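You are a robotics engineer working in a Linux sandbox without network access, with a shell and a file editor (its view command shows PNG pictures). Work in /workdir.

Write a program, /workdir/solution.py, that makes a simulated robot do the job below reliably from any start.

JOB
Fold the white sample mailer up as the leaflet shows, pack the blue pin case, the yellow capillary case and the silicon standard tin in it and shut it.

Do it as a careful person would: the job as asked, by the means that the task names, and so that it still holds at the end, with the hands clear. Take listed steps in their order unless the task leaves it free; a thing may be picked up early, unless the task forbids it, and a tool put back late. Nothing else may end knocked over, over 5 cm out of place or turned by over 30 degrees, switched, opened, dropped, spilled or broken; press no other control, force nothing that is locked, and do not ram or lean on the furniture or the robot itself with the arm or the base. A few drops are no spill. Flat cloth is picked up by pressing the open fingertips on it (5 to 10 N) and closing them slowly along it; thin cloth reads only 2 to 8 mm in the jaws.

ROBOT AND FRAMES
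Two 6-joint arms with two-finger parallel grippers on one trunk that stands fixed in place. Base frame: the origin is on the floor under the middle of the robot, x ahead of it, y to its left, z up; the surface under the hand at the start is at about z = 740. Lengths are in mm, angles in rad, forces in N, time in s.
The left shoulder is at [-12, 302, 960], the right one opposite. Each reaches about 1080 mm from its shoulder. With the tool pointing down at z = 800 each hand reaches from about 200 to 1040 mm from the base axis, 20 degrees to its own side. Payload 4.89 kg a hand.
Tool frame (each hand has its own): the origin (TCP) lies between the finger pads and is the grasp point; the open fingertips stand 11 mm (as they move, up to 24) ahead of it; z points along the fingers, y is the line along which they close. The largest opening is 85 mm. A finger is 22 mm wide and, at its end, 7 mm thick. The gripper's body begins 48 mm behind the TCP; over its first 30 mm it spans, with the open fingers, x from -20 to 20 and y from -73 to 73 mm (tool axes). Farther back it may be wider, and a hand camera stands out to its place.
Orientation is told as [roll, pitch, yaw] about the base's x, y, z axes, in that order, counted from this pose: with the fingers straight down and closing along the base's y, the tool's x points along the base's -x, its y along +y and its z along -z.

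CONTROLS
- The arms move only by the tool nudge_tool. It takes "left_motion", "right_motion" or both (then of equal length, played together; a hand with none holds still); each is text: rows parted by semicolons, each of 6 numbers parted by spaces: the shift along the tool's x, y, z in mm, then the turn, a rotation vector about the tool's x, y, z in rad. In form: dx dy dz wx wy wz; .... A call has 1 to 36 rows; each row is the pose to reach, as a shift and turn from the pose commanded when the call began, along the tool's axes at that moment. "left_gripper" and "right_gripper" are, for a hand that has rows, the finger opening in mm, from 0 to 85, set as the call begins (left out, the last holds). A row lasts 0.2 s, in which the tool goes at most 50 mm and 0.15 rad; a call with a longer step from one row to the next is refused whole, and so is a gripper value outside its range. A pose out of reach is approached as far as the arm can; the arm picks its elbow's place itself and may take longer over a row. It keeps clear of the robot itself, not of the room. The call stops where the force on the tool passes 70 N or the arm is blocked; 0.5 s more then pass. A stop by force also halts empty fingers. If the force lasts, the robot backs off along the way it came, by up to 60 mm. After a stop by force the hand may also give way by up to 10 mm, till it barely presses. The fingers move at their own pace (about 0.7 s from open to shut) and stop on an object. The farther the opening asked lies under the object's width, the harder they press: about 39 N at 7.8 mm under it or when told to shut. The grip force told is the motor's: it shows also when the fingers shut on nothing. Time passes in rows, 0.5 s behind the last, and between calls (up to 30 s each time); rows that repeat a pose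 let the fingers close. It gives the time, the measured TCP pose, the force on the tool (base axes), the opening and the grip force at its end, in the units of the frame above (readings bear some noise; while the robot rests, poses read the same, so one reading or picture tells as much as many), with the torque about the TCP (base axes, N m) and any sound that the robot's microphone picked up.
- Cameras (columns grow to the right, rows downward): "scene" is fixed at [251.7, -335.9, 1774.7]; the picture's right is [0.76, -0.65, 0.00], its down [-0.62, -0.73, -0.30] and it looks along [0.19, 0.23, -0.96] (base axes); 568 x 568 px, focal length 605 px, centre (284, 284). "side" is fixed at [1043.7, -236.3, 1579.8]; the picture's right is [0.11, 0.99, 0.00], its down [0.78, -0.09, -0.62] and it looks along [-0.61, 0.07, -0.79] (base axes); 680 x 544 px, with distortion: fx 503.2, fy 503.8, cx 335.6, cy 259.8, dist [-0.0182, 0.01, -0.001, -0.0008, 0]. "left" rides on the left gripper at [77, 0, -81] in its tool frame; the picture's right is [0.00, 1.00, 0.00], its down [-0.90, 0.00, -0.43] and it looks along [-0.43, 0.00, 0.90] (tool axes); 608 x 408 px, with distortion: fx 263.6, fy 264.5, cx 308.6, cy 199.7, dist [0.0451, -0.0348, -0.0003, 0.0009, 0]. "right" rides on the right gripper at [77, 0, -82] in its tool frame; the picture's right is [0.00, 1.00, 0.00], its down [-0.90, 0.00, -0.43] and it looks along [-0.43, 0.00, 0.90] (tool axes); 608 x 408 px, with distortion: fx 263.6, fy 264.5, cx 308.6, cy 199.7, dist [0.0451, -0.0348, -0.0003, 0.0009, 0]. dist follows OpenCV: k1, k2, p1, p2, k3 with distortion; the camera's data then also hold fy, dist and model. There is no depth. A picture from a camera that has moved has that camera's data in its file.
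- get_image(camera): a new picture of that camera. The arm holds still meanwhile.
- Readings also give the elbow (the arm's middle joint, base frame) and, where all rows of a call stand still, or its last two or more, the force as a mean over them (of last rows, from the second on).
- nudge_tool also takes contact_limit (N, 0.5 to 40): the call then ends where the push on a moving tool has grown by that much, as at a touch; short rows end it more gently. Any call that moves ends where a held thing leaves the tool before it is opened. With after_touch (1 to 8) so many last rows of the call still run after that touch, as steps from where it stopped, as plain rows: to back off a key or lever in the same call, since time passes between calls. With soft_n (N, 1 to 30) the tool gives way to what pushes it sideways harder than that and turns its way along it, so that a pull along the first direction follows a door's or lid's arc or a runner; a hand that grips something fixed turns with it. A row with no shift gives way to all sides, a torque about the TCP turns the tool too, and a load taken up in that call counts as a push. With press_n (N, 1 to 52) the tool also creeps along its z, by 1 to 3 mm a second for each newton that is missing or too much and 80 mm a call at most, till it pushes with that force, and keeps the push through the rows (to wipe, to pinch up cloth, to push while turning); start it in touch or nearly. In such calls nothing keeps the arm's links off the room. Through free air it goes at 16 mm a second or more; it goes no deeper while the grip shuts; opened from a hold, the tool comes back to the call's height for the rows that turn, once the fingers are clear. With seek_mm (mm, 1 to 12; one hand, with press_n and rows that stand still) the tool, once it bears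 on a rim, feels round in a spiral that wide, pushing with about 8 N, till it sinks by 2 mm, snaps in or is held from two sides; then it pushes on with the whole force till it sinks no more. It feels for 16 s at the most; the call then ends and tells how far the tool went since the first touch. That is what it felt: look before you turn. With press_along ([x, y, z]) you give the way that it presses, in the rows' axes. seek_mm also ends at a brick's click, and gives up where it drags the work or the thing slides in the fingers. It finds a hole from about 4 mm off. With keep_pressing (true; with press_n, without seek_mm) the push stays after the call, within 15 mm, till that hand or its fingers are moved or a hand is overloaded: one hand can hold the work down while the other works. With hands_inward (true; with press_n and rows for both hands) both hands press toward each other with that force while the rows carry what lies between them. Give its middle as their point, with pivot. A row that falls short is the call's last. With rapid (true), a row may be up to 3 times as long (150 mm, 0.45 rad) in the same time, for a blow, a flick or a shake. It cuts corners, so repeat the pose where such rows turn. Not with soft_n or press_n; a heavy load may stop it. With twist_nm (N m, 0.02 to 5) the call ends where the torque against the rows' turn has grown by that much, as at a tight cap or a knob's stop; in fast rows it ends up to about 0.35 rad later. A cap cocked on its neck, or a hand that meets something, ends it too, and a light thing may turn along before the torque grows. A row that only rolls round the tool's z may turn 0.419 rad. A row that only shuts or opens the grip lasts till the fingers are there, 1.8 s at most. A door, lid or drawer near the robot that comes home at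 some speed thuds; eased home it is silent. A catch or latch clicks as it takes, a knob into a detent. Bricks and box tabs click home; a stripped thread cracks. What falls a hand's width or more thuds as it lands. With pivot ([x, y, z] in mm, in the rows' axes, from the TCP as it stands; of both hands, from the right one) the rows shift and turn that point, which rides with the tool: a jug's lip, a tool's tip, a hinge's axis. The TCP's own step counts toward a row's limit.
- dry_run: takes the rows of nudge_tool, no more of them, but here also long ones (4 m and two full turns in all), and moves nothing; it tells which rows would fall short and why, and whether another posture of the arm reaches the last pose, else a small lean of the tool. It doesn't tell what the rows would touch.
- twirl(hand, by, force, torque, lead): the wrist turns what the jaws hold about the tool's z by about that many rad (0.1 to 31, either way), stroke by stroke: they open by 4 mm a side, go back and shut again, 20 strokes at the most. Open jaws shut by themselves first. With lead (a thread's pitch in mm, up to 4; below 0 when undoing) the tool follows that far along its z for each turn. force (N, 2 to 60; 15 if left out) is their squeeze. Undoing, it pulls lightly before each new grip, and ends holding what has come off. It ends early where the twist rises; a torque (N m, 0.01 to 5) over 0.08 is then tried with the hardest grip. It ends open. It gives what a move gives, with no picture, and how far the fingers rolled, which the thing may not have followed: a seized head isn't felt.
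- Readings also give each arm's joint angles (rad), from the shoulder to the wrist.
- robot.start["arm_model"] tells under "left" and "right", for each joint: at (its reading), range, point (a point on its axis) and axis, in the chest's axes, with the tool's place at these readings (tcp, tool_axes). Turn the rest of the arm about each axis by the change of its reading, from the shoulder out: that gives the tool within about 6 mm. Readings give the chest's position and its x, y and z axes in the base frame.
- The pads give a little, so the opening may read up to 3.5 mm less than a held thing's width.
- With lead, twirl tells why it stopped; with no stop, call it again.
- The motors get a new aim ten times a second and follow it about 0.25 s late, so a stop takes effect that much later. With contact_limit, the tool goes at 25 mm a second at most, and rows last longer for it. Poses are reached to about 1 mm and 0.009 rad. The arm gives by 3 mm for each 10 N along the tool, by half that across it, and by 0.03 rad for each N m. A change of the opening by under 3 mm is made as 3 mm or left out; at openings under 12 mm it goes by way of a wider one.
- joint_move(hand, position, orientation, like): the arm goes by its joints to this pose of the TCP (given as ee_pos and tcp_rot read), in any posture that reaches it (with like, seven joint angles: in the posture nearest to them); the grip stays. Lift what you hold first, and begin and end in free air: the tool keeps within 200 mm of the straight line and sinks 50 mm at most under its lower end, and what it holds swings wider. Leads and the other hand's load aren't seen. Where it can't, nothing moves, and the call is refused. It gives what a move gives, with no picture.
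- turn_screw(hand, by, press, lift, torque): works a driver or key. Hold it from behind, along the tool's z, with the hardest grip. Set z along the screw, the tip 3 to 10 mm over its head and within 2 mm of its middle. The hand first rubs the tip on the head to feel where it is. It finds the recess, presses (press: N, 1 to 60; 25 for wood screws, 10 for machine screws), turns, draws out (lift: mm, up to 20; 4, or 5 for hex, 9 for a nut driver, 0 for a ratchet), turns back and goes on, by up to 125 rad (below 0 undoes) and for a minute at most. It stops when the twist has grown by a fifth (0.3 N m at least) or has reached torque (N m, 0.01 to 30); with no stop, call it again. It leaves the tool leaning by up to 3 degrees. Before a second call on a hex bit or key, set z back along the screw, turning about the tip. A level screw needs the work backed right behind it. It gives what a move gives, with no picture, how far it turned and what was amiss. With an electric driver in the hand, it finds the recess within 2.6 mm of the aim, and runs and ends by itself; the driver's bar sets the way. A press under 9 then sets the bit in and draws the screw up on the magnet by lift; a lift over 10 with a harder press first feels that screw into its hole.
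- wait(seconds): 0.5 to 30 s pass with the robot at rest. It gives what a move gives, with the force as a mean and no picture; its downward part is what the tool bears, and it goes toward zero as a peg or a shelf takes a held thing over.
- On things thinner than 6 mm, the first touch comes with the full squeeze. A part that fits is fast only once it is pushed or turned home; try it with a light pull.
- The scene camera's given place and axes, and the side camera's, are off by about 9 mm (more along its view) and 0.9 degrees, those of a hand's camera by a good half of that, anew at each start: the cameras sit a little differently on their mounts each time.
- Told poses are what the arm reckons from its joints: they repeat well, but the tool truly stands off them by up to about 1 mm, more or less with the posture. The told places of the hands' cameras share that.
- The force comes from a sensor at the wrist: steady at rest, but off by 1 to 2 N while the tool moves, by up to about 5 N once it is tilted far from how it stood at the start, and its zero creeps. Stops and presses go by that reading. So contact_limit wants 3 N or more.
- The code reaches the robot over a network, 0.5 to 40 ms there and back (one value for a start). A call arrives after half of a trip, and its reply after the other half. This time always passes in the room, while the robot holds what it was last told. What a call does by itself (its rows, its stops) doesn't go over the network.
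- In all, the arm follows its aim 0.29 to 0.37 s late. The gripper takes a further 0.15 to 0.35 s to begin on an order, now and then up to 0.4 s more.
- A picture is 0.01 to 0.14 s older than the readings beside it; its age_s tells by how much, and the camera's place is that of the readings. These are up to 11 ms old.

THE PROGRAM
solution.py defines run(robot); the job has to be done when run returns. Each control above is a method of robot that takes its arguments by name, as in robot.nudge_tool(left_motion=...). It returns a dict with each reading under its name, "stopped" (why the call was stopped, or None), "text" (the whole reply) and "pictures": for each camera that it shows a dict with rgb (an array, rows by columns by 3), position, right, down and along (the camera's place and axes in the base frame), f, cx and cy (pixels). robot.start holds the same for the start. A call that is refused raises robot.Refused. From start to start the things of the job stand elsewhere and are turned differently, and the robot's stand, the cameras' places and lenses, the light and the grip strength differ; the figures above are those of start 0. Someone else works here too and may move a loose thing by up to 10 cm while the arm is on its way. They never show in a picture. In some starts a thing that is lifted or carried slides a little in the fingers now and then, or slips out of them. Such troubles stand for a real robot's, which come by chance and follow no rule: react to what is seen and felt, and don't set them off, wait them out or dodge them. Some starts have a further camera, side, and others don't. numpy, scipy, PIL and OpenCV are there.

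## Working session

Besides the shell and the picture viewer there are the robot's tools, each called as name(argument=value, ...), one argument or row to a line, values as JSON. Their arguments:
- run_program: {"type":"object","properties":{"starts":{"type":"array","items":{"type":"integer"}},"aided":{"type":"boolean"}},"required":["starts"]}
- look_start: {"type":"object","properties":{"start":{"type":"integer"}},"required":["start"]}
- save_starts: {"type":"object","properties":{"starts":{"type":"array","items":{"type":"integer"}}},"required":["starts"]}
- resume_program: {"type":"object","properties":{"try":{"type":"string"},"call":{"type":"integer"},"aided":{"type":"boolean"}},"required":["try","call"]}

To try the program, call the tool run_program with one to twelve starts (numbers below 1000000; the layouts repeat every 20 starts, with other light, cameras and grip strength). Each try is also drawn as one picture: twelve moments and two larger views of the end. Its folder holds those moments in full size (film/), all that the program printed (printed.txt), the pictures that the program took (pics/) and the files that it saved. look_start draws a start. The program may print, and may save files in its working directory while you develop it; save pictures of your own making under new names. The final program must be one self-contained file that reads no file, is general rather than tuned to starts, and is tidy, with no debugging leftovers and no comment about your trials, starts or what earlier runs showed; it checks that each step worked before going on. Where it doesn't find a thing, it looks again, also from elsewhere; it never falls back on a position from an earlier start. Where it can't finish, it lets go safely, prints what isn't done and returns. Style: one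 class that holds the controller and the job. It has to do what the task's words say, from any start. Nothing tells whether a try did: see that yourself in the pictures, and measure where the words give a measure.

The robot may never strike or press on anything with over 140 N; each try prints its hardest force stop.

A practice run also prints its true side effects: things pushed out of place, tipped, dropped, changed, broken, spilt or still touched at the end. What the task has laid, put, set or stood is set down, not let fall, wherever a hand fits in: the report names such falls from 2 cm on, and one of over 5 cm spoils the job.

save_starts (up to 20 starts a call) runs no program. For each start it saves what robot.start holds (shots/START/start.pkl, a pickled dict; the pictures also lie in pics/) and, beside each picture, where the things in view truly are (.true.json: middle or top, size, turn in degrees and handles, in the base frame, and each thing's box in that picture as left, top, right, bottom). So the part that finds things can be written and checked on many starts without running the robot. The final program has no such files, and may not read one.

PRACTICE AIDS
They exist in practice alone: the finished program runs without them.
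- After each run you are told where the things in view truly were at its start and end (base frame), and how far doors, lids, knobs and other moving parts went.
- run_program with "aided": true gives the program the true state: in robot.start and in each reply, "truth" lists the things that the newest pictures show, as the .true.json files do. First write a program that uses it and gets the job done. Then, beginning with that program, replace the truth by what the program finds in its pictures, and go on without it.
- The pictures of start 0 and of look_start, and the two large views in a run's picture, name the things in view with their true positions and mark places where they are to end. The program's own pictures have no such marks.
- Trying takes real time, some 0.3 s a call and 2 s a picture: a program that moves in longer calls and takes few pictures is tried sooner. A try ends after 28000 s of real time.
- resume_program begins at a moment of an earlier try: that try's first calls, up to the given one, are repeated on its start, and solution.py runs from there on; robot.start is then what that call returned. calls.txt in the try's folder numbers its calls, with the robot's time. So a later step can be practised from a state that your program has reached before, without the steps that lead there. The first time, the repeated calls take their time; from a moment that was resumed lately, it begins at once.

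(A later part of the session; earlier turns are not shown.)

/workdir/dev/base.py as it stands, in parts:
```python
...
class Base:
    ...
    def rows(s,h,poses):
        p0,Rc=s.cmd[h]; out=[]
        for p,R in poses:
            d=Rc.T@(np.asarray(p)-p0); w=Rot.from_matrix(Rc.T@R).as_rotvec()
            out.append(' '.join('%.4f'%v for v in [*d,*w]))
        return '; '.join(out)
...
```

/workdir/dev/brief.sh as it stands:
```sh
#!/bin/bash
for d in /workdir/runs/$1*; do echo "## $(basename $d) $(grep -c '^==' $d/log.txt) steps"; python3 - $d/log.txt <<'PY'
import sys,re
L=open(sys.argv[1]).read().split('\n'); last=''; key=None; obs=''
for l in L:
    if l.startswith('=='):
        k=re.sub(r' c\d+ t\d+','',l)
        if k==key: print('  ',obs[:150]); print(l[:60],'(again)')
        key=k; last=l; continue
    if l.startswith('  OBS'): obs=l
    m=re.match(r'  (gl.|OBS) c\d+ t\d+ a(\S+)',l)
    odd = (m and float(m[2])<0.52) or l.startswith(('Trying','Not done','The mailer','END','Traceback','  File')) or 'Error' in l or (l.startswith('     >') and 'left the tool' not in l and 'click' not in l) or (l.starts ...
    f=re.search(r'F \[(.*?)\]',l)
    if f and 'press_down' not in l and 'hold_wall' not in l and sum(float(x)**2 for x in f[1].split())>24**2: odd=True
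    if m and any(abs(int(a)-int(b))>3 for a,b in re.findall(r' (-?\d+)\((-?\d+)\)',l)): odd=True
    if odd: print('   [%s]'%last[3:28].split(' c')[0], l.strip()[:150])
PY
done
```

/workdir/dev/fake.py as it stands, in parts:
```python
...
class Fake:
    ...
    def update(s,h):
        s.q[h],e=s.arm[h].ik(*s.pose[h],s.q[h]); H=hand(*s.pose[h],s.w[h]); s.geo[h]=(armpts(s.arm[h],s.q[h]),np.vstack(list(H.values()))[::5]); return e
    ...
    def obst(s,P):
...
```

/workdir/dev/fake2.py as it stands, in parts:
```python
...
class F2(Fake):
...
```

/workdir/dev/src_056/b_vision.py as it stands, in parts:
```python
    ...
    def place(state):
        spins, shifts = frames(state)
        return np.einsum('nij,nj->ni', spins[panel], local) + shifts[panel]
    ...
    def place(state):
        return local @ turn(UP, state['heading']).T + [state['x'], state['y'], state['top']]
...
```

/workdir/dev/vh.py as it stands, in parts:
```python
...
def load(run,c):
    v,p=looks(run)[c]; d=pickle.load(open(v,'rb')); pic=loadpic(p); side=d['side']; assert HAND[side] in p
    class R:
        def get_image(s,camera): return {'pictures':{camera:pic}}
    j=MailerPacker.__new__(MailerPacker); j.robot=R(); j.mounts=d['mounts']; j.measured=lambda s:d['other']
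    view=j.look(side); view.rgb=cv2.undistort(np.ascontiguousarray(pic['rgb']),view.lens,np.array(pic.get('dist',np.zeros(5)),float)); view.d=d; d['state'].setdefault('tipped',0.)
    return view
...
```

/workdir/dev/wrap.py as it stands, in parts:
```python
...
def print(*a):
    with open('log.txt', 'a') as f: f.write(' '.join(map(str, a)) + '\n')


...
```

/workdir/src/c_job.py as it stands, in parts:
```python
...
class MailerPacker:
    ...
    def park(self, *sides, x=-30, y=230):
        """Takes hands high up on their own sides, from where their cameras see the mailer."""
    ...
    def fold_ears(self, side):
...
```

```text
truly, at the end (base frame, mm): white sample mailer middle [430.0, -12.0, 741.0], turned -88.0 degrees; blue pin case middle [430.0, -12.0, 751.0], turned -178.0 degrees; white sample mailer inside top [434.0, -12.0, 743.0], turned -88.0 degrees; yellow capillary case middle [406.0, -14.0, 767.0], turned 92.0 degrees; silicon standard tin middle [453.0, -13.0, 767.0], turned -148.0 degrees; white sample mailer left wall top middle [428.0, 73.0, 809.0], turned to 93.3 degrees (shut 90.0, open 0.0); white sample mailer right wall top middle [432.0, -98.0, 809.0], turned to 93.6 degrees (shut 90.0, open 0.0); white sample mailer left lid wing middle [429.0, 63.0, 784.0], turned to 94.4 degrees (shut 90.0, open 0.0); white sample mailer left outer wall middle [428.0, 76.0, 776.0], turned to 89.6 degrees (shut 90.0, open 0.0); white sample mailer right lid wing middle [434.0, -88.0, 784.0], turned to 93.9 degrees (shut 90.0, open 0.0); white sample mailer right outer wall middle [432.0, -101.0, 776.0], turned to 89.6 degrees (shut 90.0, open 0.0); white sample mailer right front ear middle [403.0, -98.0, 774.0], turned to 89.5 degrees (shut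 90.0, open 0.0); white sample mailer left front ear middle [398.0, 72.0, 774.0], turned to 89.5 degrees (shut 90.0, open 0.0); white sample mailer left inner wall middle [428.0, 69.0, 776.0], turned to 86.1 degrees (shut 90.0, open 0.0); white sample mailer right inner wall middle [432.0, -94.0, 776.0], turned to 85.8 degrees (shut 90.0, open 0.0); white sample mailer left back ear middle [456.0, 73.0, 774.0], turned to 89.5 degrees (shut 90.0, open 0.0)
truly, parts that move: white sample mailer left inner wall turns from 90 (shut) to 0 (open) degrees: -0 at the start, -0 to 109.3 on the way, 86.1 at the end; white sample mailer left wall top turns from 90 (shut) to 0 (open) degrees: -0 at the start, -0.5 to 100.1 on the way, 93.3 at the end; white sample mailer left outer wall turns from 90 (shut) to 0 (open) degrees: -0 at the start, -0.1 to 90.4 on the way, 89.6 at the end; white sample mailer left front ear turns from 90 (shut) to 0 (open) degrees: -0 at the start, -22 to 161.2 on the way, 89.5 at the end; white sample mailer left back ear turns from 90 (shut) to 0 (open) degrees: 0 at the start, -16.9 to 152.1 on the way, 89.5 at the end; white sample mailer front wall turns from 90 (shut) to 0 (open) degrees: 0 at the start, 0 to 144.5 on the way, 89.3 at the end; white sample mailer right lid wing turns from 90 (shut) to 0 (open) degrees: 0 at the start, -1.4 to 168.8 on the way, 93.9 at the end; white sample mailer right back ear turns from 90 (shut) to 0 (open) degrees: 0 at the start, -16.9 to 150.4 on the way, 89.5 at the end

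start 134: the program ran to its end; ended at 932 s after 385 calls; force stops 0; side effects: none; picture: runs/061_start134/film.png
truly, at the start (base frame, mm): white sample mailer middle [479.0, -8.0, 742.0], turned -88.0 degrees; blue pin case middle [658.0, -265.0, 756.0], turned -70.0 degrees; white sample mailer inside top [483.0, -8.0, 743.0], turned -88.0 degrees; yellow capillary case middle [583.0, -292.0, 756.0], turned -70.0 degrees; silicon standard tin middle [572.0, 364.0, 756.0], turned 114.0 degrees; dispatch board middle [616.0, -280.0, 744.0], turned -70.0 degrees; lint-free cloth middle [716.0, -548.0, 851.0], its own corners [[811.0, -612.0, 851.0], [781.0, -458.0, 852.0], [626.0, -486.0, 853.0], [657.0, -640.0, 851.0]], 100% lying open; white sample mailer right inner wall middle [485.0, -204.0, 742.0], turned to -0.0 degrees (shut 90.0, open 0.0); white sample mailer right wall top middle [484.0, -168.0, 742.0], turned to -0.0 degrees (shut 90.0, open 0.0); standards board middle [581.0, 368.0, 744.0], turned 114.0 degrees; white sample mailer right back ear middle [567.0, -113.0, 742.0], turned to -0.0 degrees (shut 90.0, open 0.0); white sample mailer right lid wing middle [651.0, -105.0, 742.0], turned to 0.0 degrees (shut 90.0, open 0.0); white sample mailer left lid wing middle [645.0, 99.0, 742.0], turned to 0.0 degrees (shut 90.0, open 0.0); white sample mailer left back ear middle [560.0, 102.0, 742.0], turned to 0.0 degrees (shut 90.0, open 0.0); white sample mailer right outer wall middle [483.0, -131.0, 742.0], turned to 0.0 degrees (shut 90.0, open 0.0); white sample mailer left inner wall middle [474.0, 188.0, 742.0], turned to -0.0 degrees (shut 90.0, open 0.0)
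truly, at the end (base frame, mm): white sample mailer middle [431.0, -3.0, 741.0], turned -86.0 degrees; blue pin case middle [433.0, -3.0, 751.0], turned 4.0 degrees; white sample mailer inside top [435.0, -2.0, 743.0], turned -86.0 degrees; yellow capillary case middle [407.0, -5.0, 767.0], turned -86.0 degrees; silicon standard tin middle [454.0, -2.0, 767.0], turned 116.0 degrees; white sample mailer left wall top middle [425.0, 82.0, 809.0], turned to 93.2 degrees (shut 90.0, open 0.0); white sample mailer right wall top middle [437.0, -88.0, 809.0], turned to 93.5 degrees (shut 90.0, open 0.0); white sample mailer left lid wing middle [427.0, 72.0, 783.0], turned to 95.1 degrees (shut 90.0, open 0.0); white sample mailer left outer wall middle [424.0, 86.0, 776.0], turned to 89.6 degrees (shut 90.0, open 0.0); white sample mailer right front ear middle [408.0, -90.0, 774.0], turned to 89.5 degrees (shut 90.0, open 0.0); white sample mailer right lid wing middle [438.0, -77.0, 783.0], turned to 95.8 degrees (shut 90.0, open 0.0); white sample mailer right outer wall middle [437.0, -91.0, 776.0], turned to 89.6 degrees (shut 90.0, open 0.0); white sample mailer left front ear middle [396.0, 80.0, 774.0], turned to 89.5 degrees (shut 90.0, open 0.0); white sample mailer left inner wall middle [425.0, 78.0, 776.0], turned to 86.2 degrees (shut 90.0, open 0.0); white sample mailer right inner wall middle [437.0, -84.0, 776.0], turned to 85.8 degrees (shut 90.0, open 0.0); white sample mailer left back ear middle [453.0, 84.0, 774.0], turned to 89.5 degrees (shut 90.0, open 0.0)
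truly, parts that move: white sample mailer right inner wall turns from 90 (shut) to 0 (open) degrees: -0 at the start, -0 to 109.5 on the way, 85.8 at the end; white sample mailer right wall top turns from 90 (shut) to 0 (open) degrees: -0 at the start, -0 to 97.9 on the way, 93.5 at the end; white sample mailer right back ear turns from 90 (shut) to 0 (open) degrees: -0 at the start, -10.8 to 150.6 on the way, 89.5 at the end; white sample mailer right lid wing turns from 90 (shut) to 0 (open) degrees: 0 at the start, -1.5 to 170.9 on the way, 95.8 at the end; white sample mailer left lid wing turns from 90 (shut) to 0 (open) degrees: 0 at the start, 0 to 170.9 on the way, 95.1 at the end; white sample mailer left back ear turns from 90 (shut) to 0 (open) degrees: 0 at the start, -10.8 to 152 on the way, 89.5 at the end; white sample mailer right outer wall turns from 90 (shut) to 0 (open) degrees: 0 at the start, 0 to 90.4 on the way, 89.6 at the end; white sample mailer left inner wall turns from 90 (shut) to 0 (open) degrees: -0 at the start, -0 to 109.5 on the way, 86.2 at the end

start 135: the program ran to its end; ended at 994 s after 394 calls; force stops 0; side effects: none; picture: runs/061_start135/film.png
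truly, at the start (base frame, mm): white sample mailer middle [376.0, 8.0, 741.0], turned -58.0 degrees; blue pin case middle [597.0, -270.0, 756.0], turned -81.0 degrees; white sample mailer inside top [379.0, 11.0, 743.0], turned -58.0 degrees; yellow capillary case middle [518.0, -283.0, 756.0], turned -81.0 degrees; silicon standard tin middle [418.0, 382.0, 756.0], turned 109.0 degrees; white sample mailer tuck flap middle [588.0, 140.0, 741.0], turned to -0.0 degrees (shut 90.0, open 0.0); white sample mailer lid middle [520.0, 98.0, 741.0], turned to -0.0 degrees (shut 90.0, open 0.0); white sample mailer left lid wing middle [466.0, 184.0, 741.0], turned to 0.0 degrees (shut 90.0, open 0.0); white sample mailer back wall middle [449.0, 54.0, 741.0], turned to -0.0 degrees (shut 90.0, open 0.0); white sample mailer left back ear middle [390.0, 144.0, 741.0], turned to 0.0 degrees (shut 90.0, open 0.0); white sample mailer right lid wing middle [573.0, 11.0, 741.0], turned to 0.0 degrees (shut 90.0, open 0.0); dispatch board middle [553.0, -277.0, 744.0], turned -81.0 degrees; white sample mailer right back ear middle [504.0, -39.0, 741.0], turned to 0.0 degrees (shut 90.0, open 0.0); lint-free cloth middle [616.0, -548.0, 851.0], its own corners [[711.0, -612.0, 851.0], [681.0, -458.0, 852.0], [526.0, -486.0, 853.0], [557.0, -640.0, 851.0]], 100% lying open; mailer leaflet middle [770.0, -21.0, 873.0], turned -92.0 degrees; white sample mailer left outer wall middle [311.0, 113.0, 741.0], turned to -0.0 degrees (shut 90.0, open 0.0)
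truly, at the end (base frame, mm): white sample mailer middle [433.0, 15.0, 741.0], turned -89.0 degrees; blue pin case middle [436.0, 17.0, 751.0], turned 1.0 degrees; white sample mailer inside top [437.0, 16.0, 743.0], turned -89.0 degrees; yellow capillary case middle [411.0, 15.0, 767.0], turned -89.0 degrees; silicon standard tin middle [456.0, 16.0, 767.0], turned 107.0 degrees; white sample mailer right wall top middle [435.0, -70.0, 809.0], turned to 93.5 degrees (shut 90.0, open 0.0); white sample mailer left wall top middle [431.0, 101.0, 809.0], turned to 93.0 degrees (shut 90.0, open 0.0); white sample mailer right lid wing middle [436.0, -59.0, 783.0], turned to 94.6 degrees (shut 90.0, open 0.0); white sample mailer right outer wall middle [435.0, -73.0, 776.0], turned to 89.6 degrees (shut 90.0, open 0.0); white sample mailer left lid wing middle [432.0, 90.0, 783.0], turned to 94.6 degrees (shut 90.0, open 0.0); white sample mailer left outer wall middle [431.0, 104.0, 776.0], turned to 89.6 degrees (shut 90.0, open 0.0); white sample mailer right front ear middle [406.0, -70.0, 774.0], turned to 89.5 degrees (shut 90.0, open 0.0); white sample mailer left front ear middle [401.0, 100.0, 774.0], turned to 89.4 degrees (shut 90.0, open 0.0); white sample mailer right inner wall middle [435.0, -66.0, 776.0], turned to 85.9 degrees (shut 90.0, open 0.0); white sample mailer left inner wall middle [431.0, 97.0, 776.0], turned to 86.4 degrees (shut 90.0, open 0.0); white sample mailer left back ear middle [459.0, 101.0, 774.0], turned to 89.5 degrees (shut 90.0, open 0.0)
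truly, parts that move: white sample mailer tuck flap turns from 90 (shut) to 0 (open) degrees: -0 at the start, -4.3 to 114.7 on the way, 89.2 at the end; white sample mailer lid turns from 90 (shut) to 0 (open) degrees: -0 at the start, -49 to 90.5 on the way, 90.5 at the end; white sample mailer left lid wing turns from 90 (shut) to 0 (open) degrees: 0 at the start, -0.2 to 168.3 on the way, 94.6 at the end; white sample mailer back wall turns from 90 (shut) to 0 (open) degrees: -0 at the start, -0 to 143.4 on the way, 91.1 at the end; white sample mailer left back ear turns from 90 (shut) to 0 (open) degrees: 0 at the start, -15.6 to 154.2 on the way, 89.5 at the end; white sample mailer right lid wing turns from 90 (shut) to 0 (open) degrees: 0 at the start, -2.3 to 171.1 on the way, 94.6 at the end; white sample mailer right back ear turns from 90 (shut) to 0 (open) degrees: 0 at the start, -15.6 to 153.9 on the way, 89.5 at the end; white sample mailer left outer wall turns from 90 (shut) to 0 (open) degrees: -0 at the start, -0 to 90.4 on the way, 89.6 at the end

start 137: the program ran to its end; ended at 969 s after 388 calls; force stops 0; side effects: none; picture: runs/061_start137/film.png
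truly, at the start (base frame, mm): white sample mailer middle [441.0, 76.0, 741.0], turned -113.0 degrees; blue pin case middle [441.0, -288.0, 756.0], turned -19.0 degrees; white sample mailer inside top [445.0, 74.0, 743.0], turned -113.0 degrees; yellow capillary case middle [416.0, -364.0, 756.0], turned -19.0 degrees; silicon standard tin middle [561.0, 352.0, 756.0], turned -119.0 degrees; white sample mailer right lid wing middle [556.0, -85.0, 741.0], turned to 0.0 degrees (shut 90.0, open 0.0); white sample mailer right back ear middle [475.0, -57.0, 741.0], turned to 0.0 degrees (shut 90.0, open 0.0); dispatch board middle [427.0, -331.0, 744.0], turned -19.0 degrees; standards board middle [552.0, 357.0, 744.0], turned -119.0 degrees; white sample mailer left inner wall middle [520.0, 256.0, 741.0], turned to -0.0 degrees (shut 90.0, open 0.0); white sample mailer right inner wall middle [363.0, -104.0, 741.0], turned to -0.0 degrees (shut 90.0, open 0.0); white sample mailer left wall top middle [505.0, 222.0, 741.0], turned to -0.0 degrees (shut 90.0, open 0.0); blue lab t-shirt middle [827.0, 388.0, 788.0], its own corners (two of the hem, then the upper outer ends) [[819.0, 482.0, 748.0], [847.0, 378.0, 746.0], [698.0, 468.0, 756.0], [887.0, 458.0, 745.0]], the middle of its top edge [795.0, 277.0, 748.0], 12% lying open; laundry basket middle [805.0, 380.0, 785.0], turned 180.0 degrees; white sample mailer left back ear middle [561.0, 141.0, 741.0], turned to 0.0 degrees (shut 90.0, open 0.0); white sample mailer right wall top middle [378.0, -71.0, 741.0], turned to -0.0 degrees (shut 90.0, open 0.0)
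truly, at the end (base frame, mm): white sample mailer middle [435.0, 9.0, 741.0], turned -88.0 degrees; blue pin case middle [437.0, 9.0, 751.0], turned 2.0 degrees; white sample mailer inside top [439.0, 9.0, 743.0], turned -88.0 degrees; yellow capillary case middle [413.0, 8.0, 767.0], turned -88.0 degrees; silicon standard tin middle [457.0, 8.0, 767.0], turned -121.0 degrees; white sample mailer left wall top middle [433.0, 94.0, 809.0], turned to 93.0 degrees (shut 90.0, open 0.0); white sample mailer right wall top middle [438.0, -76.0, 809.0], turned to 93.6 degrees (shut 90.0, open 0.0); white sample mailer left outer wall middle [433.0, 98.0, 776.0], turned to 89.6 degrees (shut 90.0, open 0.0); white sample mailer left lid wing middle [435.0, 84.0, 783.0], turned to 95.1 degrees (shut 90.0, open 0.0); white sample mailer right outer wall middle [438.0, -79.0, 776.0], turned to 89.6 degrees (shut 90.0, open 0.0); white sample mailer right lid wing middle [440.0, -65.0, 783.0], turned to 95.9 degrees (shut 90.0, open 0.0); white sample mailer right front ear middle [409.0, -77.0, 774.0], turned to 89.5 degrees (shut 90.0, open 0.0); white sample mailer left front ear middle [404.0, 93.0, 774.0], turned to 89.4 degrees (shut 90.0, open 0.0); white sample mailer left inner wall middle [433.0, 90.0, 776.0], turned to 86.4 degrees (shut 90.0, open 0.0); white sample mailer right inner wall middle [438.0, -72.0, 776.0], turned to 85.8 degrees (shut 90.0, open 0.0); white sample mailer left back ear middle [461.0, 95.0, 774.0], turned to 89.5 degrees (shut 90.0, open 0.0)
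truly, parts that move: white sample mailer right lid wing turns from 90 (shut) to 0 (open) degrees: 0 at the start, -1.5 to 171.8 on the way, 95.9 at the end; white sample mailer right back ear turns from 90 (shut) to 0 (open) degrees: 0 at the start, -17.1 to 151.5 on the way, 89.5 at the end; white sample mailer left inner wall turns from 90 (shut) to 0 (open) degrees: -0 at the start, -0 to 109.5 on the way, 86.4 at the end; white sample mailer right inner wall turns from 90 (shut) to 0 (open) degrees: -0 at the start, -0 to 109.4 on the way, 85.8 at the end; white sample mailer left wall top turns from 90 (shut) to 0 (open) degrees: -0 at the start, -0.5 to 99.9 on the way, 93 at the end; white sample mailer left back ear turns from 90 (shut) to 0 (open) degrees: 0 at the start, -17.1 to 154.2 on the way, 89.5 at the end; white sample mailer right wall top turns from 90 (shut) to 0 (open) degrees: -0 at the start, -0 to 98 on the way, 93.6 at the end; white sample mailer left front ear turns from 90 (shut) to 0 (open) degrees: -0 at the start, -17.8 to 160.7 on the way, 89.4 at the end

start 139: the program ran to its end; ended at 934 s after 373 calls; force stops 0; side effects: none; picture: runs/061_start139/film.png
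truly, at the start (base frame, mm): white sample mailer middle [366.0, 82.0, 741.0], turned -117.0 degrees; blue pin case middle [350.0, -300.0, 756.0], turned 143.0 degrees; white sample mailer inside top [369.0, 80.0, 743.0], turned -117.0 degrees; yellow capillary case middle [399.0, -236.0, 756.0], turned 143.0 degrees; silicon standard tin middle [508.0, 352.0, 756.0], turned 157.0 degrees; blue lab t-shirt middle [777.0, 438.0, 788.0], its own corners (two of the hem, then the upper outer ends) [[769.0, 532.0, 748.0], [797.0, 428.0, 746.0], [648.0, 518.0, 756.0], [837.0, 508.0, 745.0]], the middle of its top edge [745.0, 327.0, 748.0], 12% lying open; laundry basket middle [755.0, 430.0, 785.0], turned 180.0 degrees; standards board middle [512.0, 362.0, 744.0], turned 157.0 degrees; mailer leaflet middle [774.0, 71.0, 873.0], turned -87.0 degrees; lint-free cloth middle [616.0, -498.0, 851.0], its own corners [[711.0, -562.0, 851.0], [681.0, -408.0, 852.0], [526.0, -436.0, 853.0], [557.0, -590.0, 851.0]], 100% lying open; white sample mailer left inner wall middle [453.0, 257.0, 741.0], turned to -0.0 degrees (shut 90.0, open 0.0); white sample mailer left lid wing middle [562.0, 97.0, 741.0], turned to 0.0 degrees (shut 90.0, open 0.0); white sample mailer left back ear middle [489.0, 141.0, 741.0], turned to 0.0 degrees (shut 90.0, open 0.0); white sample mailer left wall top middle [437.0, 225.0, 741.0], turned to -0.0 degrees (shut 90.0, open 0.0); sponge middle [810.0, -500.0, 866.0]; white sample mailer left outer wall middle [420.0, 191.0, 741.0], turned to -0.0 degrees (shut 90.0, open 0.0)
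truly, at the end (base frame, mm): white sample mailer middle [452.0, 72.0, 741.0], turned -99.0 degrees; blue pin case middle [454.0, 72.0, 751.0], turned 170.0 degrees; white sample mailer inside top [456.0, 72.0, 743.0], turned -99.0 degrees; yellow capillary case middle [432.0, 79.0, 767.0], turned 80.0 degrees; silicon standard tin middle [476.0, 68.0, 767.0], turned 156.0 degrees; white sample mailer right wall top middle [438.0, -12.0, 809.0], turned to 91.9 degrees (shut 90.0, open 0.0); white sample mailer left wall top middle [466.0, 156.0, 809.0], turned to 93.1 degrees (shut 90.0, open 0.0); white sample mailer right lid wing middle [441.0, -2.0, 784.0], turned to 94.9 degrees (shut 90.0, open 0.0); white sample mailer right outer wall middle [438.0, -15.0, 776.0], turned to 89.6 degrees (shut 90.0, open 0.0); white sample mailer left front ear middle [437.0, 161.0, 774.0], turned to 89.4 degrees (shut 90.0, open 0.0); white sample mailer left lid wing middle [466.0, 146.0, 784.0], turned to 94.9 degrees (shut 90.0, open 0.0); white sample mailer right inner wall middle [439.0, -8.0, 776.0], turned to 87.5 degrees (shut 90.0, open 0.0); white sample mailer left outer wall middle [467.0, 160.0, 776.0], turned to 89.6 degrees (shut 90.0, open 0.0); white sample mailer right back ear middle [466.0, -16.0, 774.0], turned to 89.5 degrees (shut 90.0, open 0.0); white sample mailer right front ear middle [410.0, -7.0, 774.0], turned to 89.5 degrees (shut 90.0, open 0.0); white sample mailer left inner wall middle [466.0, 153.0, 776.0], turned to 86.3 degrees (shut 90.0, open 0.0)
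truly, parts that move: white sample mailer left inner wall turns from 90 (shut) to 0 (open) degrees: -0 at the start, -0 to 109.4 on the way, 86.3 at the end; white sample mailer left lid wing turns from 90 (shut) to 0 (open) degrees: 0 at the start, 0 to 169.5 on the way, 94.9 at the end; white sample mailer left back ear turns from 90 (shut) to 0 (open) degrees: 0 at the start, -12.7 to 155.2 on the way, 89.5 at the end; white sample mailer left wall top turns from 90 (shut) to 0 (open) degrees: -0 at the start, -0.4 to 100.3 on the way, 93.1 at the end; white sample mailer left outer wall turns from 90 (shut) to 0 (open) degrees: -0 at the start, -0.1 to 90.4 on the way, 89.6 at the end; white sample mailer left front ear turns from 90 (shut) to 0 (open) degrees: -0 at the start, -17.6 to 159.6 on the way, 89.4 at the end; white sample mailer right lid wing turns from 90 (shut) to 0 (open) degrees: 0 at the start, -1.5 to 169.8 on the way, 94.9 at the end; white sample mailer front wall turns from 90 (shut) to 0 (open) degrees: 0 at the start, 0 to 142.9 on the way, 89.4 at the end
```

```bash
cd /workdir; dev/brief.sh 061
```

```text
## 061_start124 20 steps
   [pack silicon standard tin] item silico c293 t744 None None ([465.0, 296.0, 756.0], -7.0, 0)
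   [pack silicon standard tin] Trying again: the silicon standard tin is not where it was.
   [pack silicon standard tin] item silico c299 t762 None None ([465.0, 296.0, 756.0], -7.0, 0)
   [pack silicon standard tin] item silico c302 t767 None None ([465.0, 296.0, 756.0], -7.0, 0)
     OBS c297 t752 a0.62 430 -23 1 Fro=94 Bac=90 Lid=-24 
== pack silicon standard tin c303 t770 (again)
   [fold_tuck] gll c358 t943 a0.51 429 -22 1
   [shut_lid] gll c375 t990 a0.51 430 -23 1
   [shut_lid] The mailer is folded, packed and shut.
   [shut_lid] END c387 t1016
## 061_start125 19 steps
   [shut_lid] The mailer is folded, packed and shut.
   [shut_lid] END c372 t921
## 061_start126 19 steps
   [fold_side_wall -1] crease_ridge r c164 F [  3. -22.  24.] tip [  5. -74.  69.] w0
   [pack blue pin] item blue p c240 t596 None None ([579.0, -279.0, 756.0], -102.0, 0)
   [shut_lid] The mailer is folded, packed and shut.
   [shut_lid] END c375 t916
## 061_start127 19 steps
   [fold_side_wall -1] crease_ridge r c208 F [  1. -25.  27.] tip [  4. -75.  70.] w0
   [shut_lid] The mailer is folded, packed and shut.
   [shut_lid] END c416 t1013
## 061_start129 19 steps
   [shut_lid] The mailer is folded, packed and shut.
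   [shut_lid] END c371 t918
## 061_start130 18 steps
   [pack blue pin] Trying again: something was in the way to the blue pin case.
     OBS c255 t663 a0.66 424 19 2 Fro=90 Bac=90 Lid=-25 
== pack blue pin case c258 t677 (again)
   [pack blue pin] Trying again: something was in the way to the blue pin case.
     OBS c275 t726 a0.65 424 19 2 Fro=90 Bac=90 Lid=-24 
== pack blue pin case c278 t740 (again)
   [pack blue pin] Trying again: something was in the way to the blue pin case.
     OBS c295 t789 a0.65 424 19 2 Fro=90 Bac=90 Lid=-24 
== pack blue pin case c298 t803 (again)
   [pack blue pin] Trying again: something was in the way to the blue pin case.
     OBS c315 t852 a0.65 424 19 2 Fro=90 Bac=90 Lid=-25 
== pack blue pin case c318 t866 (again)
   [pack blue pin] Trying again: something was in the way to the blue pin case.
     OBS c335 t915 a0.66 424 19 2 Fro=90 Bac=91 Lid=-25 
== pack blue pin case c338 t928 (again)
   [pack blue pin] Trying again: something was in the way to the blue pin case.
   [pack blue pin] Not done (it did not work in six attempts): pack the two cases and the tin; fold the lid's wings and tuck; shut the lid.
   [pack blue pin] END c358 t991
## 061_start132 20 steps
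   [pack blue pin] Trying again: something was in the way to the blue pin case.
     OBS c256 t659 a0.68 437 29 2 Fro=90 Bac=90 Lid=-24 
== pack blue pin case c259 t672 (again)
   [pack blue pin] item blue p c261 t672 None None ([618.0, -265.0, 756.0], -92.0, 0)
   [shut_lid] The mailer is folded, packed and shut.
   [shut_lid] END c397 t983
## 061_start133 19 steps
   [shut_lid] The mailer is folded, packed and shut.
   [shut_lid] END c372 t1111
## 061_start134 19 steps
   [pack blue pin] item blue p c240 t605 None None ([658.0, -265.0, 756.0], -70.0, 0)
   [pack blue pin] item blue p c243 t615 None None ([658.0, -265.0, 756.0], -70.0, 0)
   [pack blue pin] item blue p c246 t617 None None ([658.0, -265.0, 756.0], -70.0, 0)
   [pack yellow] item yellow c273 t672 None None ([583.0, -292.0, 756.0], -70.0, 0)
   [shut_lid] The mailer is folded, packed and shut.
   [shut_lid] END c385 t932
## 061_start135 20 steps
   [raise_front_wall] Trying again: the front wall's edge slipped off the fingertip.
     OBS c41 t85 a0.85 380 11 32 Fro=5 
== raise_front_wall c41 t85 (again)
   [pack blue pin] item blue p c259 t670 None None ([597.0, -270.0, 756.0], -81.0, 0)
   [shut_lid] The mailer is folded, packed and shut.
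   [shut_lid] END c394 t994
## 061_start137 20 steps
   [fold_side_wall -1] crease_ridge r c164 F [  1. -23.  26.] tip [  5. -74.  70.] w0
   [pack silicon standard tin] Trying again: stopped in row 6 (left hand): the held thing left the tool; the commanded pose is now the measured one.
     OBS c301 t756 a0.66 437 10 2 Fro=90 Bac=90 Lid=-25 
== pack silicon standard tin c304 t770 (again)
   [shut_lid] The mailer is folded, packed and shut.
   [shut_lid] END c388 t969
## 061_start139 19 steps
   [fold_ears -1] > c107 the right forearm leant on something, up to 8 N
   [fold_ears -1] > c108 the right forearm leant on something, up to 13 N
   [shut_lid] The mailer is folded, packed and shut.
   [shut_lid] END c373 t934
```

```bash
cd /workdir; awk '/^== pack blue/{p=1} p' runs/061_start130/log.txt | head -36 | cut -c1-150; echo; awk '/^== pack blue/{p=1} /^== pack yell/{p=0} p' runs/061_start132/log.txt | cut -c1-150
```

```text
== pack blue pin case c238 t606
  item blue p c240 t606 [ 553.9 -275.   756.9   99.7] a0.91 ([552.0, -273.0, 756.0], -80.0, 0)
  item blue p c242 t619 [ 551.6 -273.7  762.2  100.4] a0.92 ([552.0, -273.0, 756.0], -80.0, 0)
     pick_up r c243 F [-0.  0.  0.] tip [ 117. -287.   50.] w71 
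  item blue p c244 t624 [ 552.1 -274.   761.5  100.3] a0.91 ([552.0, -273.0, 756.0], -80.0, 0)
     take r c245 F [-0.  0.  1.] tip [ 117. -287.   23.] w71 
     take r c248 F [-0. -0.  1.] tip [ 123. -325.   24.] w71 
     take r c251 F [-0. -0.  1.] tip [ 115. -270.   23.] w71 
Trying again: something was in the way to the blue pin case.
     withdraw r c252 F [-0.  0. -1.] tip [ 114. -270.  184.] w71 
  OBS c255 t663 a0.66 424 19 2 Fro=90 Bac=90 Lid=-25 
  item blue p c257 t674 [ 556.3 -281.9  756.1  100.3] a0.77 ([552.0, -273.0, 756.0], -80.0, 0)
== pack blue pin case c258 t677
  item blue p c260 t677 [ 553.8 -274.8  756.9   99.5] a0.90 ([552.0, -273.0, 756.0], -80.0, 0)
  item blue p c262 t682 [ 551.6 -273.7  762.   100.5] a0.92 ([552.0, -273.0, 756.0], -80.0, 0)
     pick_up r c263 F [-1.  0.  0.] tip [ 117. -287.   50.] w70 
  item blue p c264 t687 [ 552.  -273.8  761.6  100.3] a0.91 ([552.0, -273.0, 756.0], -80.0, 0)
     take r c265 F [ 0. -0.  2.] tip [ 118. -287.   23.] w70 
     take r c268 F [-0.  0.  2.] tip [ 123. -325.   24.] w70 
     take r c271 F [-0.  0.  2.] tip [ 114. -269.   23.] w70 
Trying again: something was in the way to the blue pin case.
     withdraw r c272 F [-0.  0. -0.] tip [ 113. -269.  183.] w70 
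  OBS c275 t726 a0.65 424 19 2 Fro=90 Bac=90 Lid=-24 
  item blue p c277 t737 [ 556.4 -281.5  756.2  100.2] a0.75 ([552.0, -273.0, 756.0], -80.0, 0)
== pack blue pin case c278 t740
  item blue p c280 t740 [ 553.9 -274.7  757.    99.6] a0.90 ([552.0, -273.0, 756.0], -80.0, 0)
  item blue p c282 t744 [ 551.8 -273.5  762.4  100.4] a0.92 ([552.0, -273.0, 756.0], -80.0, 0)
     pick_up r c283 F [-0. -0.  0.] tip [ 117. -287.   50.] w70 
  item blue p c284 t750 [ 551.9 -273.7  761.6  100.4] a0.91 ([552.0, -273.0, 756.0], -80.0, 0)
     take r c285 F [0. 0. 1.] tip [ 117. -286.   24.] w71 
     take r c288 F [-0. -0.  1.] tip [ 122. -325.   23.] w71 
     take r c291 F [-1.  0.  2.] tip [ 114. -269.   23.] w71 
Trying again: something was in the way to the blue pin case.
     withdraw r c292 F [-1. -0. -0.] tip [ 113. -269.  184.] w71 
  OBS c295 t789 a0.65 424 19 2 Fro=90 Bac=90 Lid=-24 
  item blue p c297 t800 [ 556.2 -281.4  756.4  100.2] a0.77 ([552.0, -273.0, 756.0], -80.0, 0)

== pack blue pin case c238 t607
  item blue p c240 t607 [ 621.3 -295.8  754.3   89. ] a0.88 ([616.0, -293.0, 756.0], -92.0, 0)
  item blue p c242 t620 [ 616.8 -293.3  761.8   87.9] a0.91 ([616.0, -293.0, 756.0], -92.0, 0)
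     pick_up r c243 F [ 0. -1. -1.] tip [ 170. -338.   50.] w70 
  item blue p c244 t625 [ 616.9 -293.4  762.3   88. ] a0.92 ([616.0, -293.0, 756.0], -92.0, 0)
     take r c245 F [ 1.  0. -0.] tip [ 170. -338.   43.] w70 
     take r c248 F [ 1. -0.  0.] tip [ 172. -300.    8.] w70 
Trying again: something was in the way to the blue pin case.
     withdraw r c253 F [-0. -1. -2.] tip [ 172. -273.  184.] w70 
  OBS c256 t659 a0.68 437 29 2 Fro=90 Bac=90 Lid=-24 
  item blue p c258 t670 [ 624.  -273.7  756.7   87.6] a0.91 ([618.0, -265.0, 756.0], -92.0, 0)
== pack blue pin case c259 t672
  item blue p c261 t672 None None ([618.0, -265.0, 756.0], -92.0, 0)
  item blue p c264 t675 [ 619.5 -265.9  760.9   87.6] a0.86 ([618.0, -265.0, 756.0], -92.0, 0)
  item blue p c267 t681 [ 618.3 -265.1  761.5   87.7] a0.93 ([618.0, -265.0, 756.0], -92.0, 0)
     pick_up r c268 F [-0.  0. -0.] tip [ 171. -310.   50.] w70 
  item blue p c269 t686 [ 618.7 -265.7  762.5   87.7] a0.92 ([618.0, -265.0, 756.0], -92.0, 0)
     take r c270 F [ 0. -1. -0.] tip [ 171. -310.    8.] w71 
  gll c275 t699 a0.66 437 30 2 
     pack r c277 F [-0. -0. -0.] tip [-8. -0.  7.] w50 
  OBS c283 t713 a0.69 437 30 2 Fro=90 Bac=90 Lid=-24 
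  item blue p c285 t724 [440.9  29.1 757.9   1.6] a0.93 ([440.0, 29.0, 751.0], -178.0, 0)
```

```bash
cd /workdir; awk '/^== slide/{p=1} /^== raise_side/{p=0} p' runs/061_start139/log.txt | cut -c1-170; grep place runs/061_start139/log.txt; sed -n 100,112p runs/061_start139/calls.txt; grep -l "leant" runs/*/log.txt; grep -h "leant" runs/*/log.txt | cut -c1-100 | head -20
```

```text
== slide c91 t208
  gll c93 t217 a0.57 364 84 -26 
  OBS c101 t233 a0.69 459 70 -9 Fro=83 Bac=82 rbEar=-2 rfEar=-4 
== fold_ears -1 c101 t233
  gll c103 t244 a0.66 459 70 -9 
     press_down l c105 F [-12.   0.  40.] tip [-3. 75.  3.] w86 
  glr c106 t248 a0.71 458 69 -9 
     > c107 the right forearm leant on something, up to 8 N
     > c108 the right forearm leant on something, up to 13 N
     fold_ears r c108 F [-0. -1.  0.] tip [ 29. -58.  18.] w0 
  glr c112 t268 a0.73 459 69 -9 
     fold_ears r c114 F [ 1. -1.  0.] tip [-31. -57.  21.] w0 
  OBS c121 t288 a0.68 458 69 -9 Fro=75 Bac=73 rbEar=88 rfEar=89 
== fold_ears 1 c121 t288
  glr c123 t299 a0.72 460(458) 69 -9 
     press_down r c125 F [-7. -4. 38.] tip [ -3. -74.   3.] w86 
  gll c126 t304 a0.69 457 70 -9 
     fold_ears l c128 F [-3.  1.  0.] tip [31. 58. 18.] w0 
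  gll c132 t324 a0.57 456 70 -10 
     fold_ears l c134 F [ 2.  2. -0.] tip [-31.  57.  21.] w0 
  OBS c141 t344 a0.72 457 69 -9 Fro=79 Bac=72 lbEar=88 lfEar=89 rbEar=87 rfEar=89 
  place [460.  70.  -9.]
100 232.7 s get_image
101 232.8 s get_image
102 243.7 s nudge_tool
103 243.7 s get_image
104 245.8 s nudge_tool
105 247.9 s nudge_tool
106 247.9 s get_image
107 252.4 s nudge_tool
108 260.0 s nudge_tool
109 262.5 s wait
110 265.4 s nudge_tool
111 268.1 s nudge_tool
112 268.1 s get_image
runs/061_start139/log.txt
     > c107 the right forearm leant on something, up to 8 N
     > c108 the right forearm leant on something, up to 13 N
```

```bash
cd /workdir; cat dev/fake2.py | cut -c1-260; python3 - <<'E'
import pickle,glob
last=None
for f in sorted(glob.glob('runs/061_start130/v*.pkl')):
    t=pickle.load(open(f,'rb'))['things'].get('yellow capillary case')
    if t and (t['centre'],t['yaw'])!=last: last=(t['centre'],t['yaw']); print(f[-8:],last)
E
grep "^==" runs/061_start130/log.txt | head -12 | tr '\n' ' '
```

```text
import sys; sys.path.insert(0,'/workdir/dev')
from fake import *
src=''.join(open('/workdir/src/'+f).read() for f in ('a_model.py','b_vision.py','c_job.py'))
class F2(Fake):
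    def nudge_tool(s,**a):
        if 'press_along' in a: s.way=s.pose['left' if 'left_motion' in a else 'right'][1]@np.array(a['press_along'])
        return super().nudge_tool(**a)
    def reply(s,stopped=None):
        r=super().reply(stopped and 'as much as was asked')
        for h in s.arm: r[h+'_ft_force']=-40*getattr(s,'way',-np.eye(3)[2]); r[h+'_grasp_force']=20; r[h+'_grip_width']=s.w[h]+(3 if s.w[h] in (6,0) else 5 if s.w[h] in (37,45,25) and s.stage.startswith('pack') else 0)
        return r
def check(n):
    g={}; exec(src,g); f=F2(n); T=f.T; notes=[]; g['print']=lambda *a:notes.append(a[0])
    def item(it,views,*a):
        t=T[it.name]; return dict(x=t['centre'][0],y=t['centre'][1],top=764.,heading=t['yaw'])
    g['find_item']=item
    def room(P):
        P=np.c_[P,np.full(len(P),745.)]; d=[]
        for p in P[::3]: d.append(min(f.obst(p[None]).values()))
        return np.array(d)
    class J(g['MailerPacker']):
        def look(s,side): return None
        def survey(s):
            f.stage='survey'; s.park(1,-1); s.state.update(x=f.c[0],y=f.c[1],heading=np.degrees(f.a))
            G=np.array([100.,-600])+8*np.moveaxis(np.mgrid[:90,:150],0,-1); R=np.array([[min(f.obst(np.array([[*p,745.]])).values()) for p in r] for r in G])
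            s.room_at=lambda P:R[tuple(np.moveaxis(np.clip(np.round((P-[100,-600])/8).astype(int),0,np.array(R.shape)-1),-1,0))]
        def glance(s,*a): pass
        def observe(s,c=()): s.park(1,-1)
        def is_packed(s,it,b): super().is_packed(it,b); return True
        def slide(s): st=f.stage; f.stage='slide'; notes.append('slide%s'%s.place.astype(int)); super().slide(); f.stage=st
        def achieve(s,act,done,c):
            f.stage=act.__name__ if hasattr(act,'__name__') else '%s %s'%(act.func.__name__,str(getattr(act.args[0],'name',act.args[0]))[:4]); super().achieve(act,done,c)
    J(f).run()
    return '%d(%.0f %.0f %.0f) t=%.0f %s '%(n,*f.c,np.degrees(f.a),f.t,' '.join(x for x in notes if not x.startswith('The mailer is')))+' | '.join('%s %s %.0f %s@%.0f'%(k[0].replace('fold_',''),k[1],*v) for k,v in f.worst.items() if v[0]<LIM[k[1]] and not (k[0
if __name__=='__main__':
    from multiprocessing import Pool
    with Pool(2) as p:
        for r in p.imap(check,eval(sys.argv[1]) if len(sys.argv)>1 else range(20)): print(r,flush=True)
v002.pkl ([473.0, -287.0, 756.0], -80.0)
v182.pkl ([502.0, -292.0, 756.0], -84.0)
v334.pkl ([503.0, -292.0, 756.0], -84.0)
== raise_front_wall c22 t38 == fold_front_wall c44 t79 == raise_back_wall c60 t117 == fold_back_wall c76 t161 == slide c91 t201 == fold_ears -1 c101 t226 == fold_ears 1 c121 t281 == raise_side_wall -1 c141 t336 == fold_side_wall -1 c154 t379 == raise_side_wall 1 c183 t453 == fold_side_wall 1 c196 t502 == open_lid c224 t568 
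```

```bash
cd /workdir; cat dev/fake.py | cut -c1-330; sed -n '/^    return /p' dev/fake2.py | tail -1 | cut -c230-
```

```text
import sys; sys.path.insert(0,'/workdir/dev')
from geo import *
import importlib.util
D=np.diag([-1.,1,-1])
def rod(a,t):
    K=np.array([[0,-a[2],a[1]],[a[2],0,-a[0]],[-a[1],a[0],0]]); return np.eye(3)+np.sin(t)*K+(1-np.cos(t))*K@K
class FArm(Arm):
    def fk(s,q):
        R=np.eye(3); t=np.zeros(3); P=[]; s.A=[]
        for k in range(6):
            P.append(R@s.pt[k]+t); a=s.ax[k]/np.linalg.norm(s.ax[k]); s.A.append(R@a); Rk=rod(a,q[k]-s.q0[k])
            t=t+R@(s.pt[k]-Rk@s.pt[k]); R=R@Rk
        return R@s.tcp+t,R@s.Rt,np.array(P)
    def ik(s,p,R,q):
        q=q.copy()
        for i in range(6):
            a,b,P=s.fk(q); E=R@b.T; e=np.r_[(p-a)/200,0.5*np.array([E[2,1]-E[1,2],E[0,2]-E[2,0],E[1,0]-E[0,1]])]
            if np.linalg.norm(e)<2e-3: break
            A=np.array(s.A); J=np.vstack([np.cross(A,a-P).T/200,A.T]); q+=np.linalg.solve(J.T@J+1e-4*np.eye(6),J.T@e)
        return q,np.linalg.norm(e)
class Fake:
    class Refused(Exception): pass
    def __init__(s,n,dang=0):
        s.start,s.T=layout(n); s.arm={h:FArm(s.start,h) for h in ('left','right')}; s.q={h:a.q0.copy() for h,a in s.arm.items()}
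        s.pose={h:(np.array(s.start[h+'_ee_pos'],float),Rot.from_euler('xyz',s.start[h+'_tcp_rot']).as_matrix()@D) for h in s.arm}
        s.w={h:85 for h in s.arm}; s.worst={}; s.stage=''; s.t=0; s.geo={}
        m=s.T['white sample mailer']; a=np.radians(m['yaw']+90); s.c=np.array(m['centre'][:2]); s.a=a
        P=np.vstack([v[3] for v in PAN.values()]); s.xmax=(P[:,0]*np.cos(a)-P[:,1]*np.sin(a)).max()+s.c[0]
        for h in s.arm: s.update(h)
    def update(s,h):
        s.q[h],e=s.arm[h].ik(*s.pose[h],s.q[h]); H=hand(*s.pose[h],s.w[h]); s.geo[h]=(armpts(s.arm[h],s.q[h]),np.vstack(list(H.values()))[::5]); return e
    def rec(s,k,v,info=''):
        k=(s.stage,k)
        if k not in s.worst or v<s.worst[k][0]: s.worst[k]=(v,info,s.t)
    def obst(s,P):
        out={}
        t=s.T.get('mailer leaflet'); 
        if t:
            b=np.radians(t['yaw']+90); d=P[:,:2]-t['centre'][:2]; u=d@[np.cos(b),np.sin(b)]+96.5; v=np.abs(d@[-np.sin(b),np.cos(b)])-210
        else: u=P[:,0]-s.xmax; v=np.abs(P[:,1]+100)-260
        z=P[:,2]-740; out['stand']=np.max([(z*193-u*265)/328-5,v,z-265,-u],0).min()
        for k in ('laundry basket','dispatch board','standards board'):
            t=s.T.get(k)
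            if t:
                b=np.radians(t['yaw']); d=P[:,:2]-t['centre'][:2]
                out[k[:8]]=np.max([np.abs(d@[np.cos(b),np.sin(b)])-t['size'][0]/2,np.abs(d@[-np.sin(b),np.cos(b)])-t['size'][1]/2,z-(90 if k[0]=='l' else 24)],0).min()
        return out
    def nudge_tool(s,**a):
        rows={h:np.array([[float(x) for x in r.split()] for r in a[h+'_motion'].split(';')]) for h in s.arm if h+'_motion' in a}
        base=dict(s.pose); n=len(next(iter(rows.values()))); assert n<=36; stopped=None
        for h in rows: s.w[h]=a.get(h+'_gripper',s.w[h])
        for i in range(n):
            s.t+=0.2
            for h,r in rows.items():
                p0,R0=base[h]; p=p0+R0@r[i,:3]; R=R0@Rot.from_rotvec(r[i,3:]).as_matrix()
                if 'press_along' in a and i==n-1 and not r.any(): p=p+R0@np.array(a['press_along'])*(8 if abs((R0@np.array(a['press_along']))[2])>0.9 else 3)
                assert np.linalg.norm(p-s.pose[h][0])<=58.1
                s.pose[h]=(p,R)
                if 'contact_limit' in a and (grip(s.w[h])['pad']@R.T+p)[:,2].min()<(748 if s.stage.startswith('pack') and s.w[h]>49 else 740.5): stopped='as much as was asked'
                e=s.update(h); q=s.q[h]; g=s.arm[h].rng
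                m=np.minimum(q-g[:,0],g[:,1]-q); s.rec('joint',np.degrees(m.min()) if e<0.01 else -99,h[0]+str(m.argmin()))
                s.rec('wristsing',np.degrees(np.arcsin(abs(np.sin(q[4])))),h[0])
                for k,v in s.obst(s.geo[h][1]).items(): s.rec(k,v,h[0])
                A=np.vstack([v for k,v in s.geo[h][0].items() if k!='w3'])
                for k,v in s.obst(A).items(): s.rec(k,v-55,h[0]+'arm')
                s.rec('armz',A[:,2].min()-740-55,h[0])
            (a1,h1),(a2,h2)=s.geo['left'],s.geo['right']
            d=min((np.linalg.norm(x[::2,None]-y[::2],axis=-1).min()-(135 if {'upper','elbow'}&{i,j} else 115 if 'fore' in (i,j) else 100),i+j) for i,x in a1.items() for j,y in a2.items()); s.rec('arms',*d)
            t1,t2=cKDTree(h1),cKDTree(h2); s.rec('hands',t1.query(h2[::2],distance_upper_bound=100)[0].min())
            s.rec('armhand',min(t1.query(np.vstack([a2['fore'],a2['w1'],a2['w2']]),distance_upper_bound=200)[0].min(),t2.query(np.vstack([a1['fore'],a1['w1'],a1['w2']]),distance_upper_bound=200)[0].min())-60)
            if stopped: break
        s.t+=0.5
        return s.reply(stopped)
    def reply(s,stopped=None):
        r={'stopped':stopped,'text':'click','clock':s.t}
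        for h,(p,R) in s.pose.items(): r.update({h+'_ee_pos':p,h+'_tcp_rot':Rot.from_matrix(R@D).as_euler('xyz'),h+'_ft_force':[0,0,0],h+'_grip_width':s.w[h],h+'_grasp_force':0})
        return r
    def wait(s,seconds): s.t+=seconds; return s.reply()
LIM={'joint':10,'wristsing':20,'stand':15,'laundry ':10,'dispatch':3,'standard':3,'arms':20,'hands':4,'armhand':15,'armz':30}
def check(n,script,src):
    g={}; exec(src,g); g['print']=lambda *a:None
    f=Fake(n)
    class J(g['Steps']):
        def locate(s,*a,**k): pass
        def show(s,*a): pass
        def look(s,*a): pass
        def note(s,*a): pass
    j=J(f); j.origin=np.array([*f.c,740.]); j.axes=rod([0,0,1],f.a); g['j']=j
    for l in script:
        f.stage=l[2:22]; exec(l,g)
    return '%d(%.0f) t=%.0f '%(n,np.degrees(f.a),f.t)+' | '.join('%s %s %.0f %s@%.0f'%(k[0],k[1],*v) for k,v in f.worst.items() if v[0]<LIM[k[1]])
if __name__=='__main__':
    from multiprocessing import Pool
    src=open('/workdir/dev/core.py').read()+open('/workdir/dev/steps.py').read()
    ns=range(20) if len(sys.argv)<3 else eval(sys.argv[2])
    with Pool(2) as p:
        for r in p.starmap(check,[(n,sys.argv[1].split('; '),src) for n in ns]): print(r)
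 if v[0]<LIM[k[1]] and not (k[0].startswith('pack') and k[1] in ('dispatch','standard')))
```

```bash
cd /workdir; cat > /tmp/f3.py <<'E'
import sys; sys.path.insert(0,'/workdir/dev')
import fake2; from fake2 import *
def go(n,place):
    g={}; exec(fake2.src,g); f=F2(n); g['print']=lambda *a:None; rows=[]
    old=f.update
    def upd(h):
        e=old(h)
        if h=='right' and f.stage:
            A,H=f.geo['right']; L,HL=f.geo['left']; q=f.q[h]
            d=lambda a,b:np.linalg.norm(a[:,None]-b[None],axis=-1).min()
            rows.append((f.t,*np.degrees(q),d(A['fore'],H),d(A['fore'],HL),min(d(A['fore'],v) for v in L.values()),min(f.obst(A['fore']).values()),A['fore'][:,2].min()-740,d(A['fore'],A['w3']),*A['fore'][-1]))
        return e
    f.update=upd
    class J(g['MailerPacker']):
        def glance(s,*a): pass
    j=J(f); j.state.update(x=place[0],y=place[1],heading=place[2]); j.park(1,-1); j.state['right front ear']=90; f.stage='e'; j.fold_ears(-1)
    return np.array(rows)
if __name__=='__main__':
    np.set_printoptions(suppress=True,precision=0,linewidth=200)
    print('t q0..5 fore-ownhand fore-lefthand fore-leftarm fore-obst fore-z fore-w3 wristpos')
    R=go(19,(459,70,-9)); print(R[8:44:3])
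    for p in ((440,0,0),(440,70,0),(400,-30,6),(410,10,-3)):
        R=go(19,p); print(p,R[:,7:13].min(0),R[:,1:7].min(0),R[:,1:7].max(0))
E
python3 /tmp/f3.py
```

```text
t q0..5 fore-ownhand fore-lefthand fore-leftarm fore-obst fore-z fore-w3 wristpos
[[   9.    5.    9.  114.  124.   59.  -54.  105.  497.  548.  404.  428.  155.  454. -375. 1168.]
 [  10.    4.   19.  107.  117.   51.  -80.  101.  504.  553.  368.  392.  153.  516. -383. 1132.]
 [  10.    6.   29.  114.  136.   51.  -78.  102.  478.  523.  255.  279.  153.  498. -368. 1019.]
 [  11.    7.   34.  117.  146.   51.  -76.  102.  454.  509.  203.  227.  153.  483. -357.  967.]
 [  12.    8.   31.  128.  165.   53.  -71.  104.  458.  514.  192.  216.  153.  415. -364.  956.]
 [  12.   13.   35.  138.  200.   62.  -59.   95.  444.  505.  156.  180.  147.  342. -346.  920.]
 [  13.   18.   33.  137.  199.   68.  -34.   97.  424.  482.  164.  188.  149.  341. -323.  928.]
 [  14.   22.   31.  135.  192.   73.   -9.   99.  400.  454.  179.  203.  153.  351. -297.  943.]
 [  14.   26.   30.  131.  186.   80.   17.  108.  372.  422.  191.  215.  157.  360. -265.  955.]
 [  15.   30.   30.  127.  180.   87.   40.  115.  342.  386.  202.  226.  161.  370. -230.  966.]
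 [  15.   36.   32.  119.  169.   97.   44.  117.  281.  326.  214.  238.  161.  391. -173.  978.]
 [  19.   28.   30.  130.  184.   82.   25.  112.  362.  410.  195.  219.  158.  363. -253.  959.]]
(440, 0, 0) [ 95. 283. 327. 176. 200. 150.] [ -1. -14. 102. 104.  53. -97.] [ 28.  33. 145. 190.  92.  28.]
(440, 70, 0) [ 97. 283. 327. 165. 189. 150.] [  6.  -8. 100. 106.  52. -89.] [ 35.  36. 139. 193.  94.  35.]
(400, -30, 6) [ 96. 281. 325. 189. 213. 152.] [  -4.  -22.  103.   99.   52. -104.] [ 26.  31. 149. 185.  90.  20.]
(410, 10, -3) [ 92. 283. 327. 170. 194. 147.] [ -1. -17. 110. 104.  53. -93.] [ 32.  31. 150. 199.  94.  34.]
```

```bash
cd /workdir; ls runs/061_start139/film | tr '\n' ' '; python3 - <<'E'
import cv2,glob,numpy as np
fs=sorted(glob.glob('runs/061_start139/film/*.png'))
f=min(fs,key=lambda f:abs(int(f.split('_')[-1][:-5])-255)); print(f)
a=cv2.imread(f); b=cv2.imread('runs/061_start139/pics/000_scene.png'); print(a.shape,b.shape)
h=480; cv2.imwrite('pics/a.png',np.hstack([cv2.resize(x,(int(x.shape[1]*h/x.shape[0]),h)) for x in (a,b)]))
E
```

```text
00_0s.png 01_39s.png 02_65s.png 03_111s.png 04_147s.png 05_217s.png 06_277s.png 07_409s.png 08_515s.png 09_712s.png 10_835s.png 11_934s.png runs/061_start139/film/06_277s.png
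(400, 640, 3) (568, 568, 3)
```

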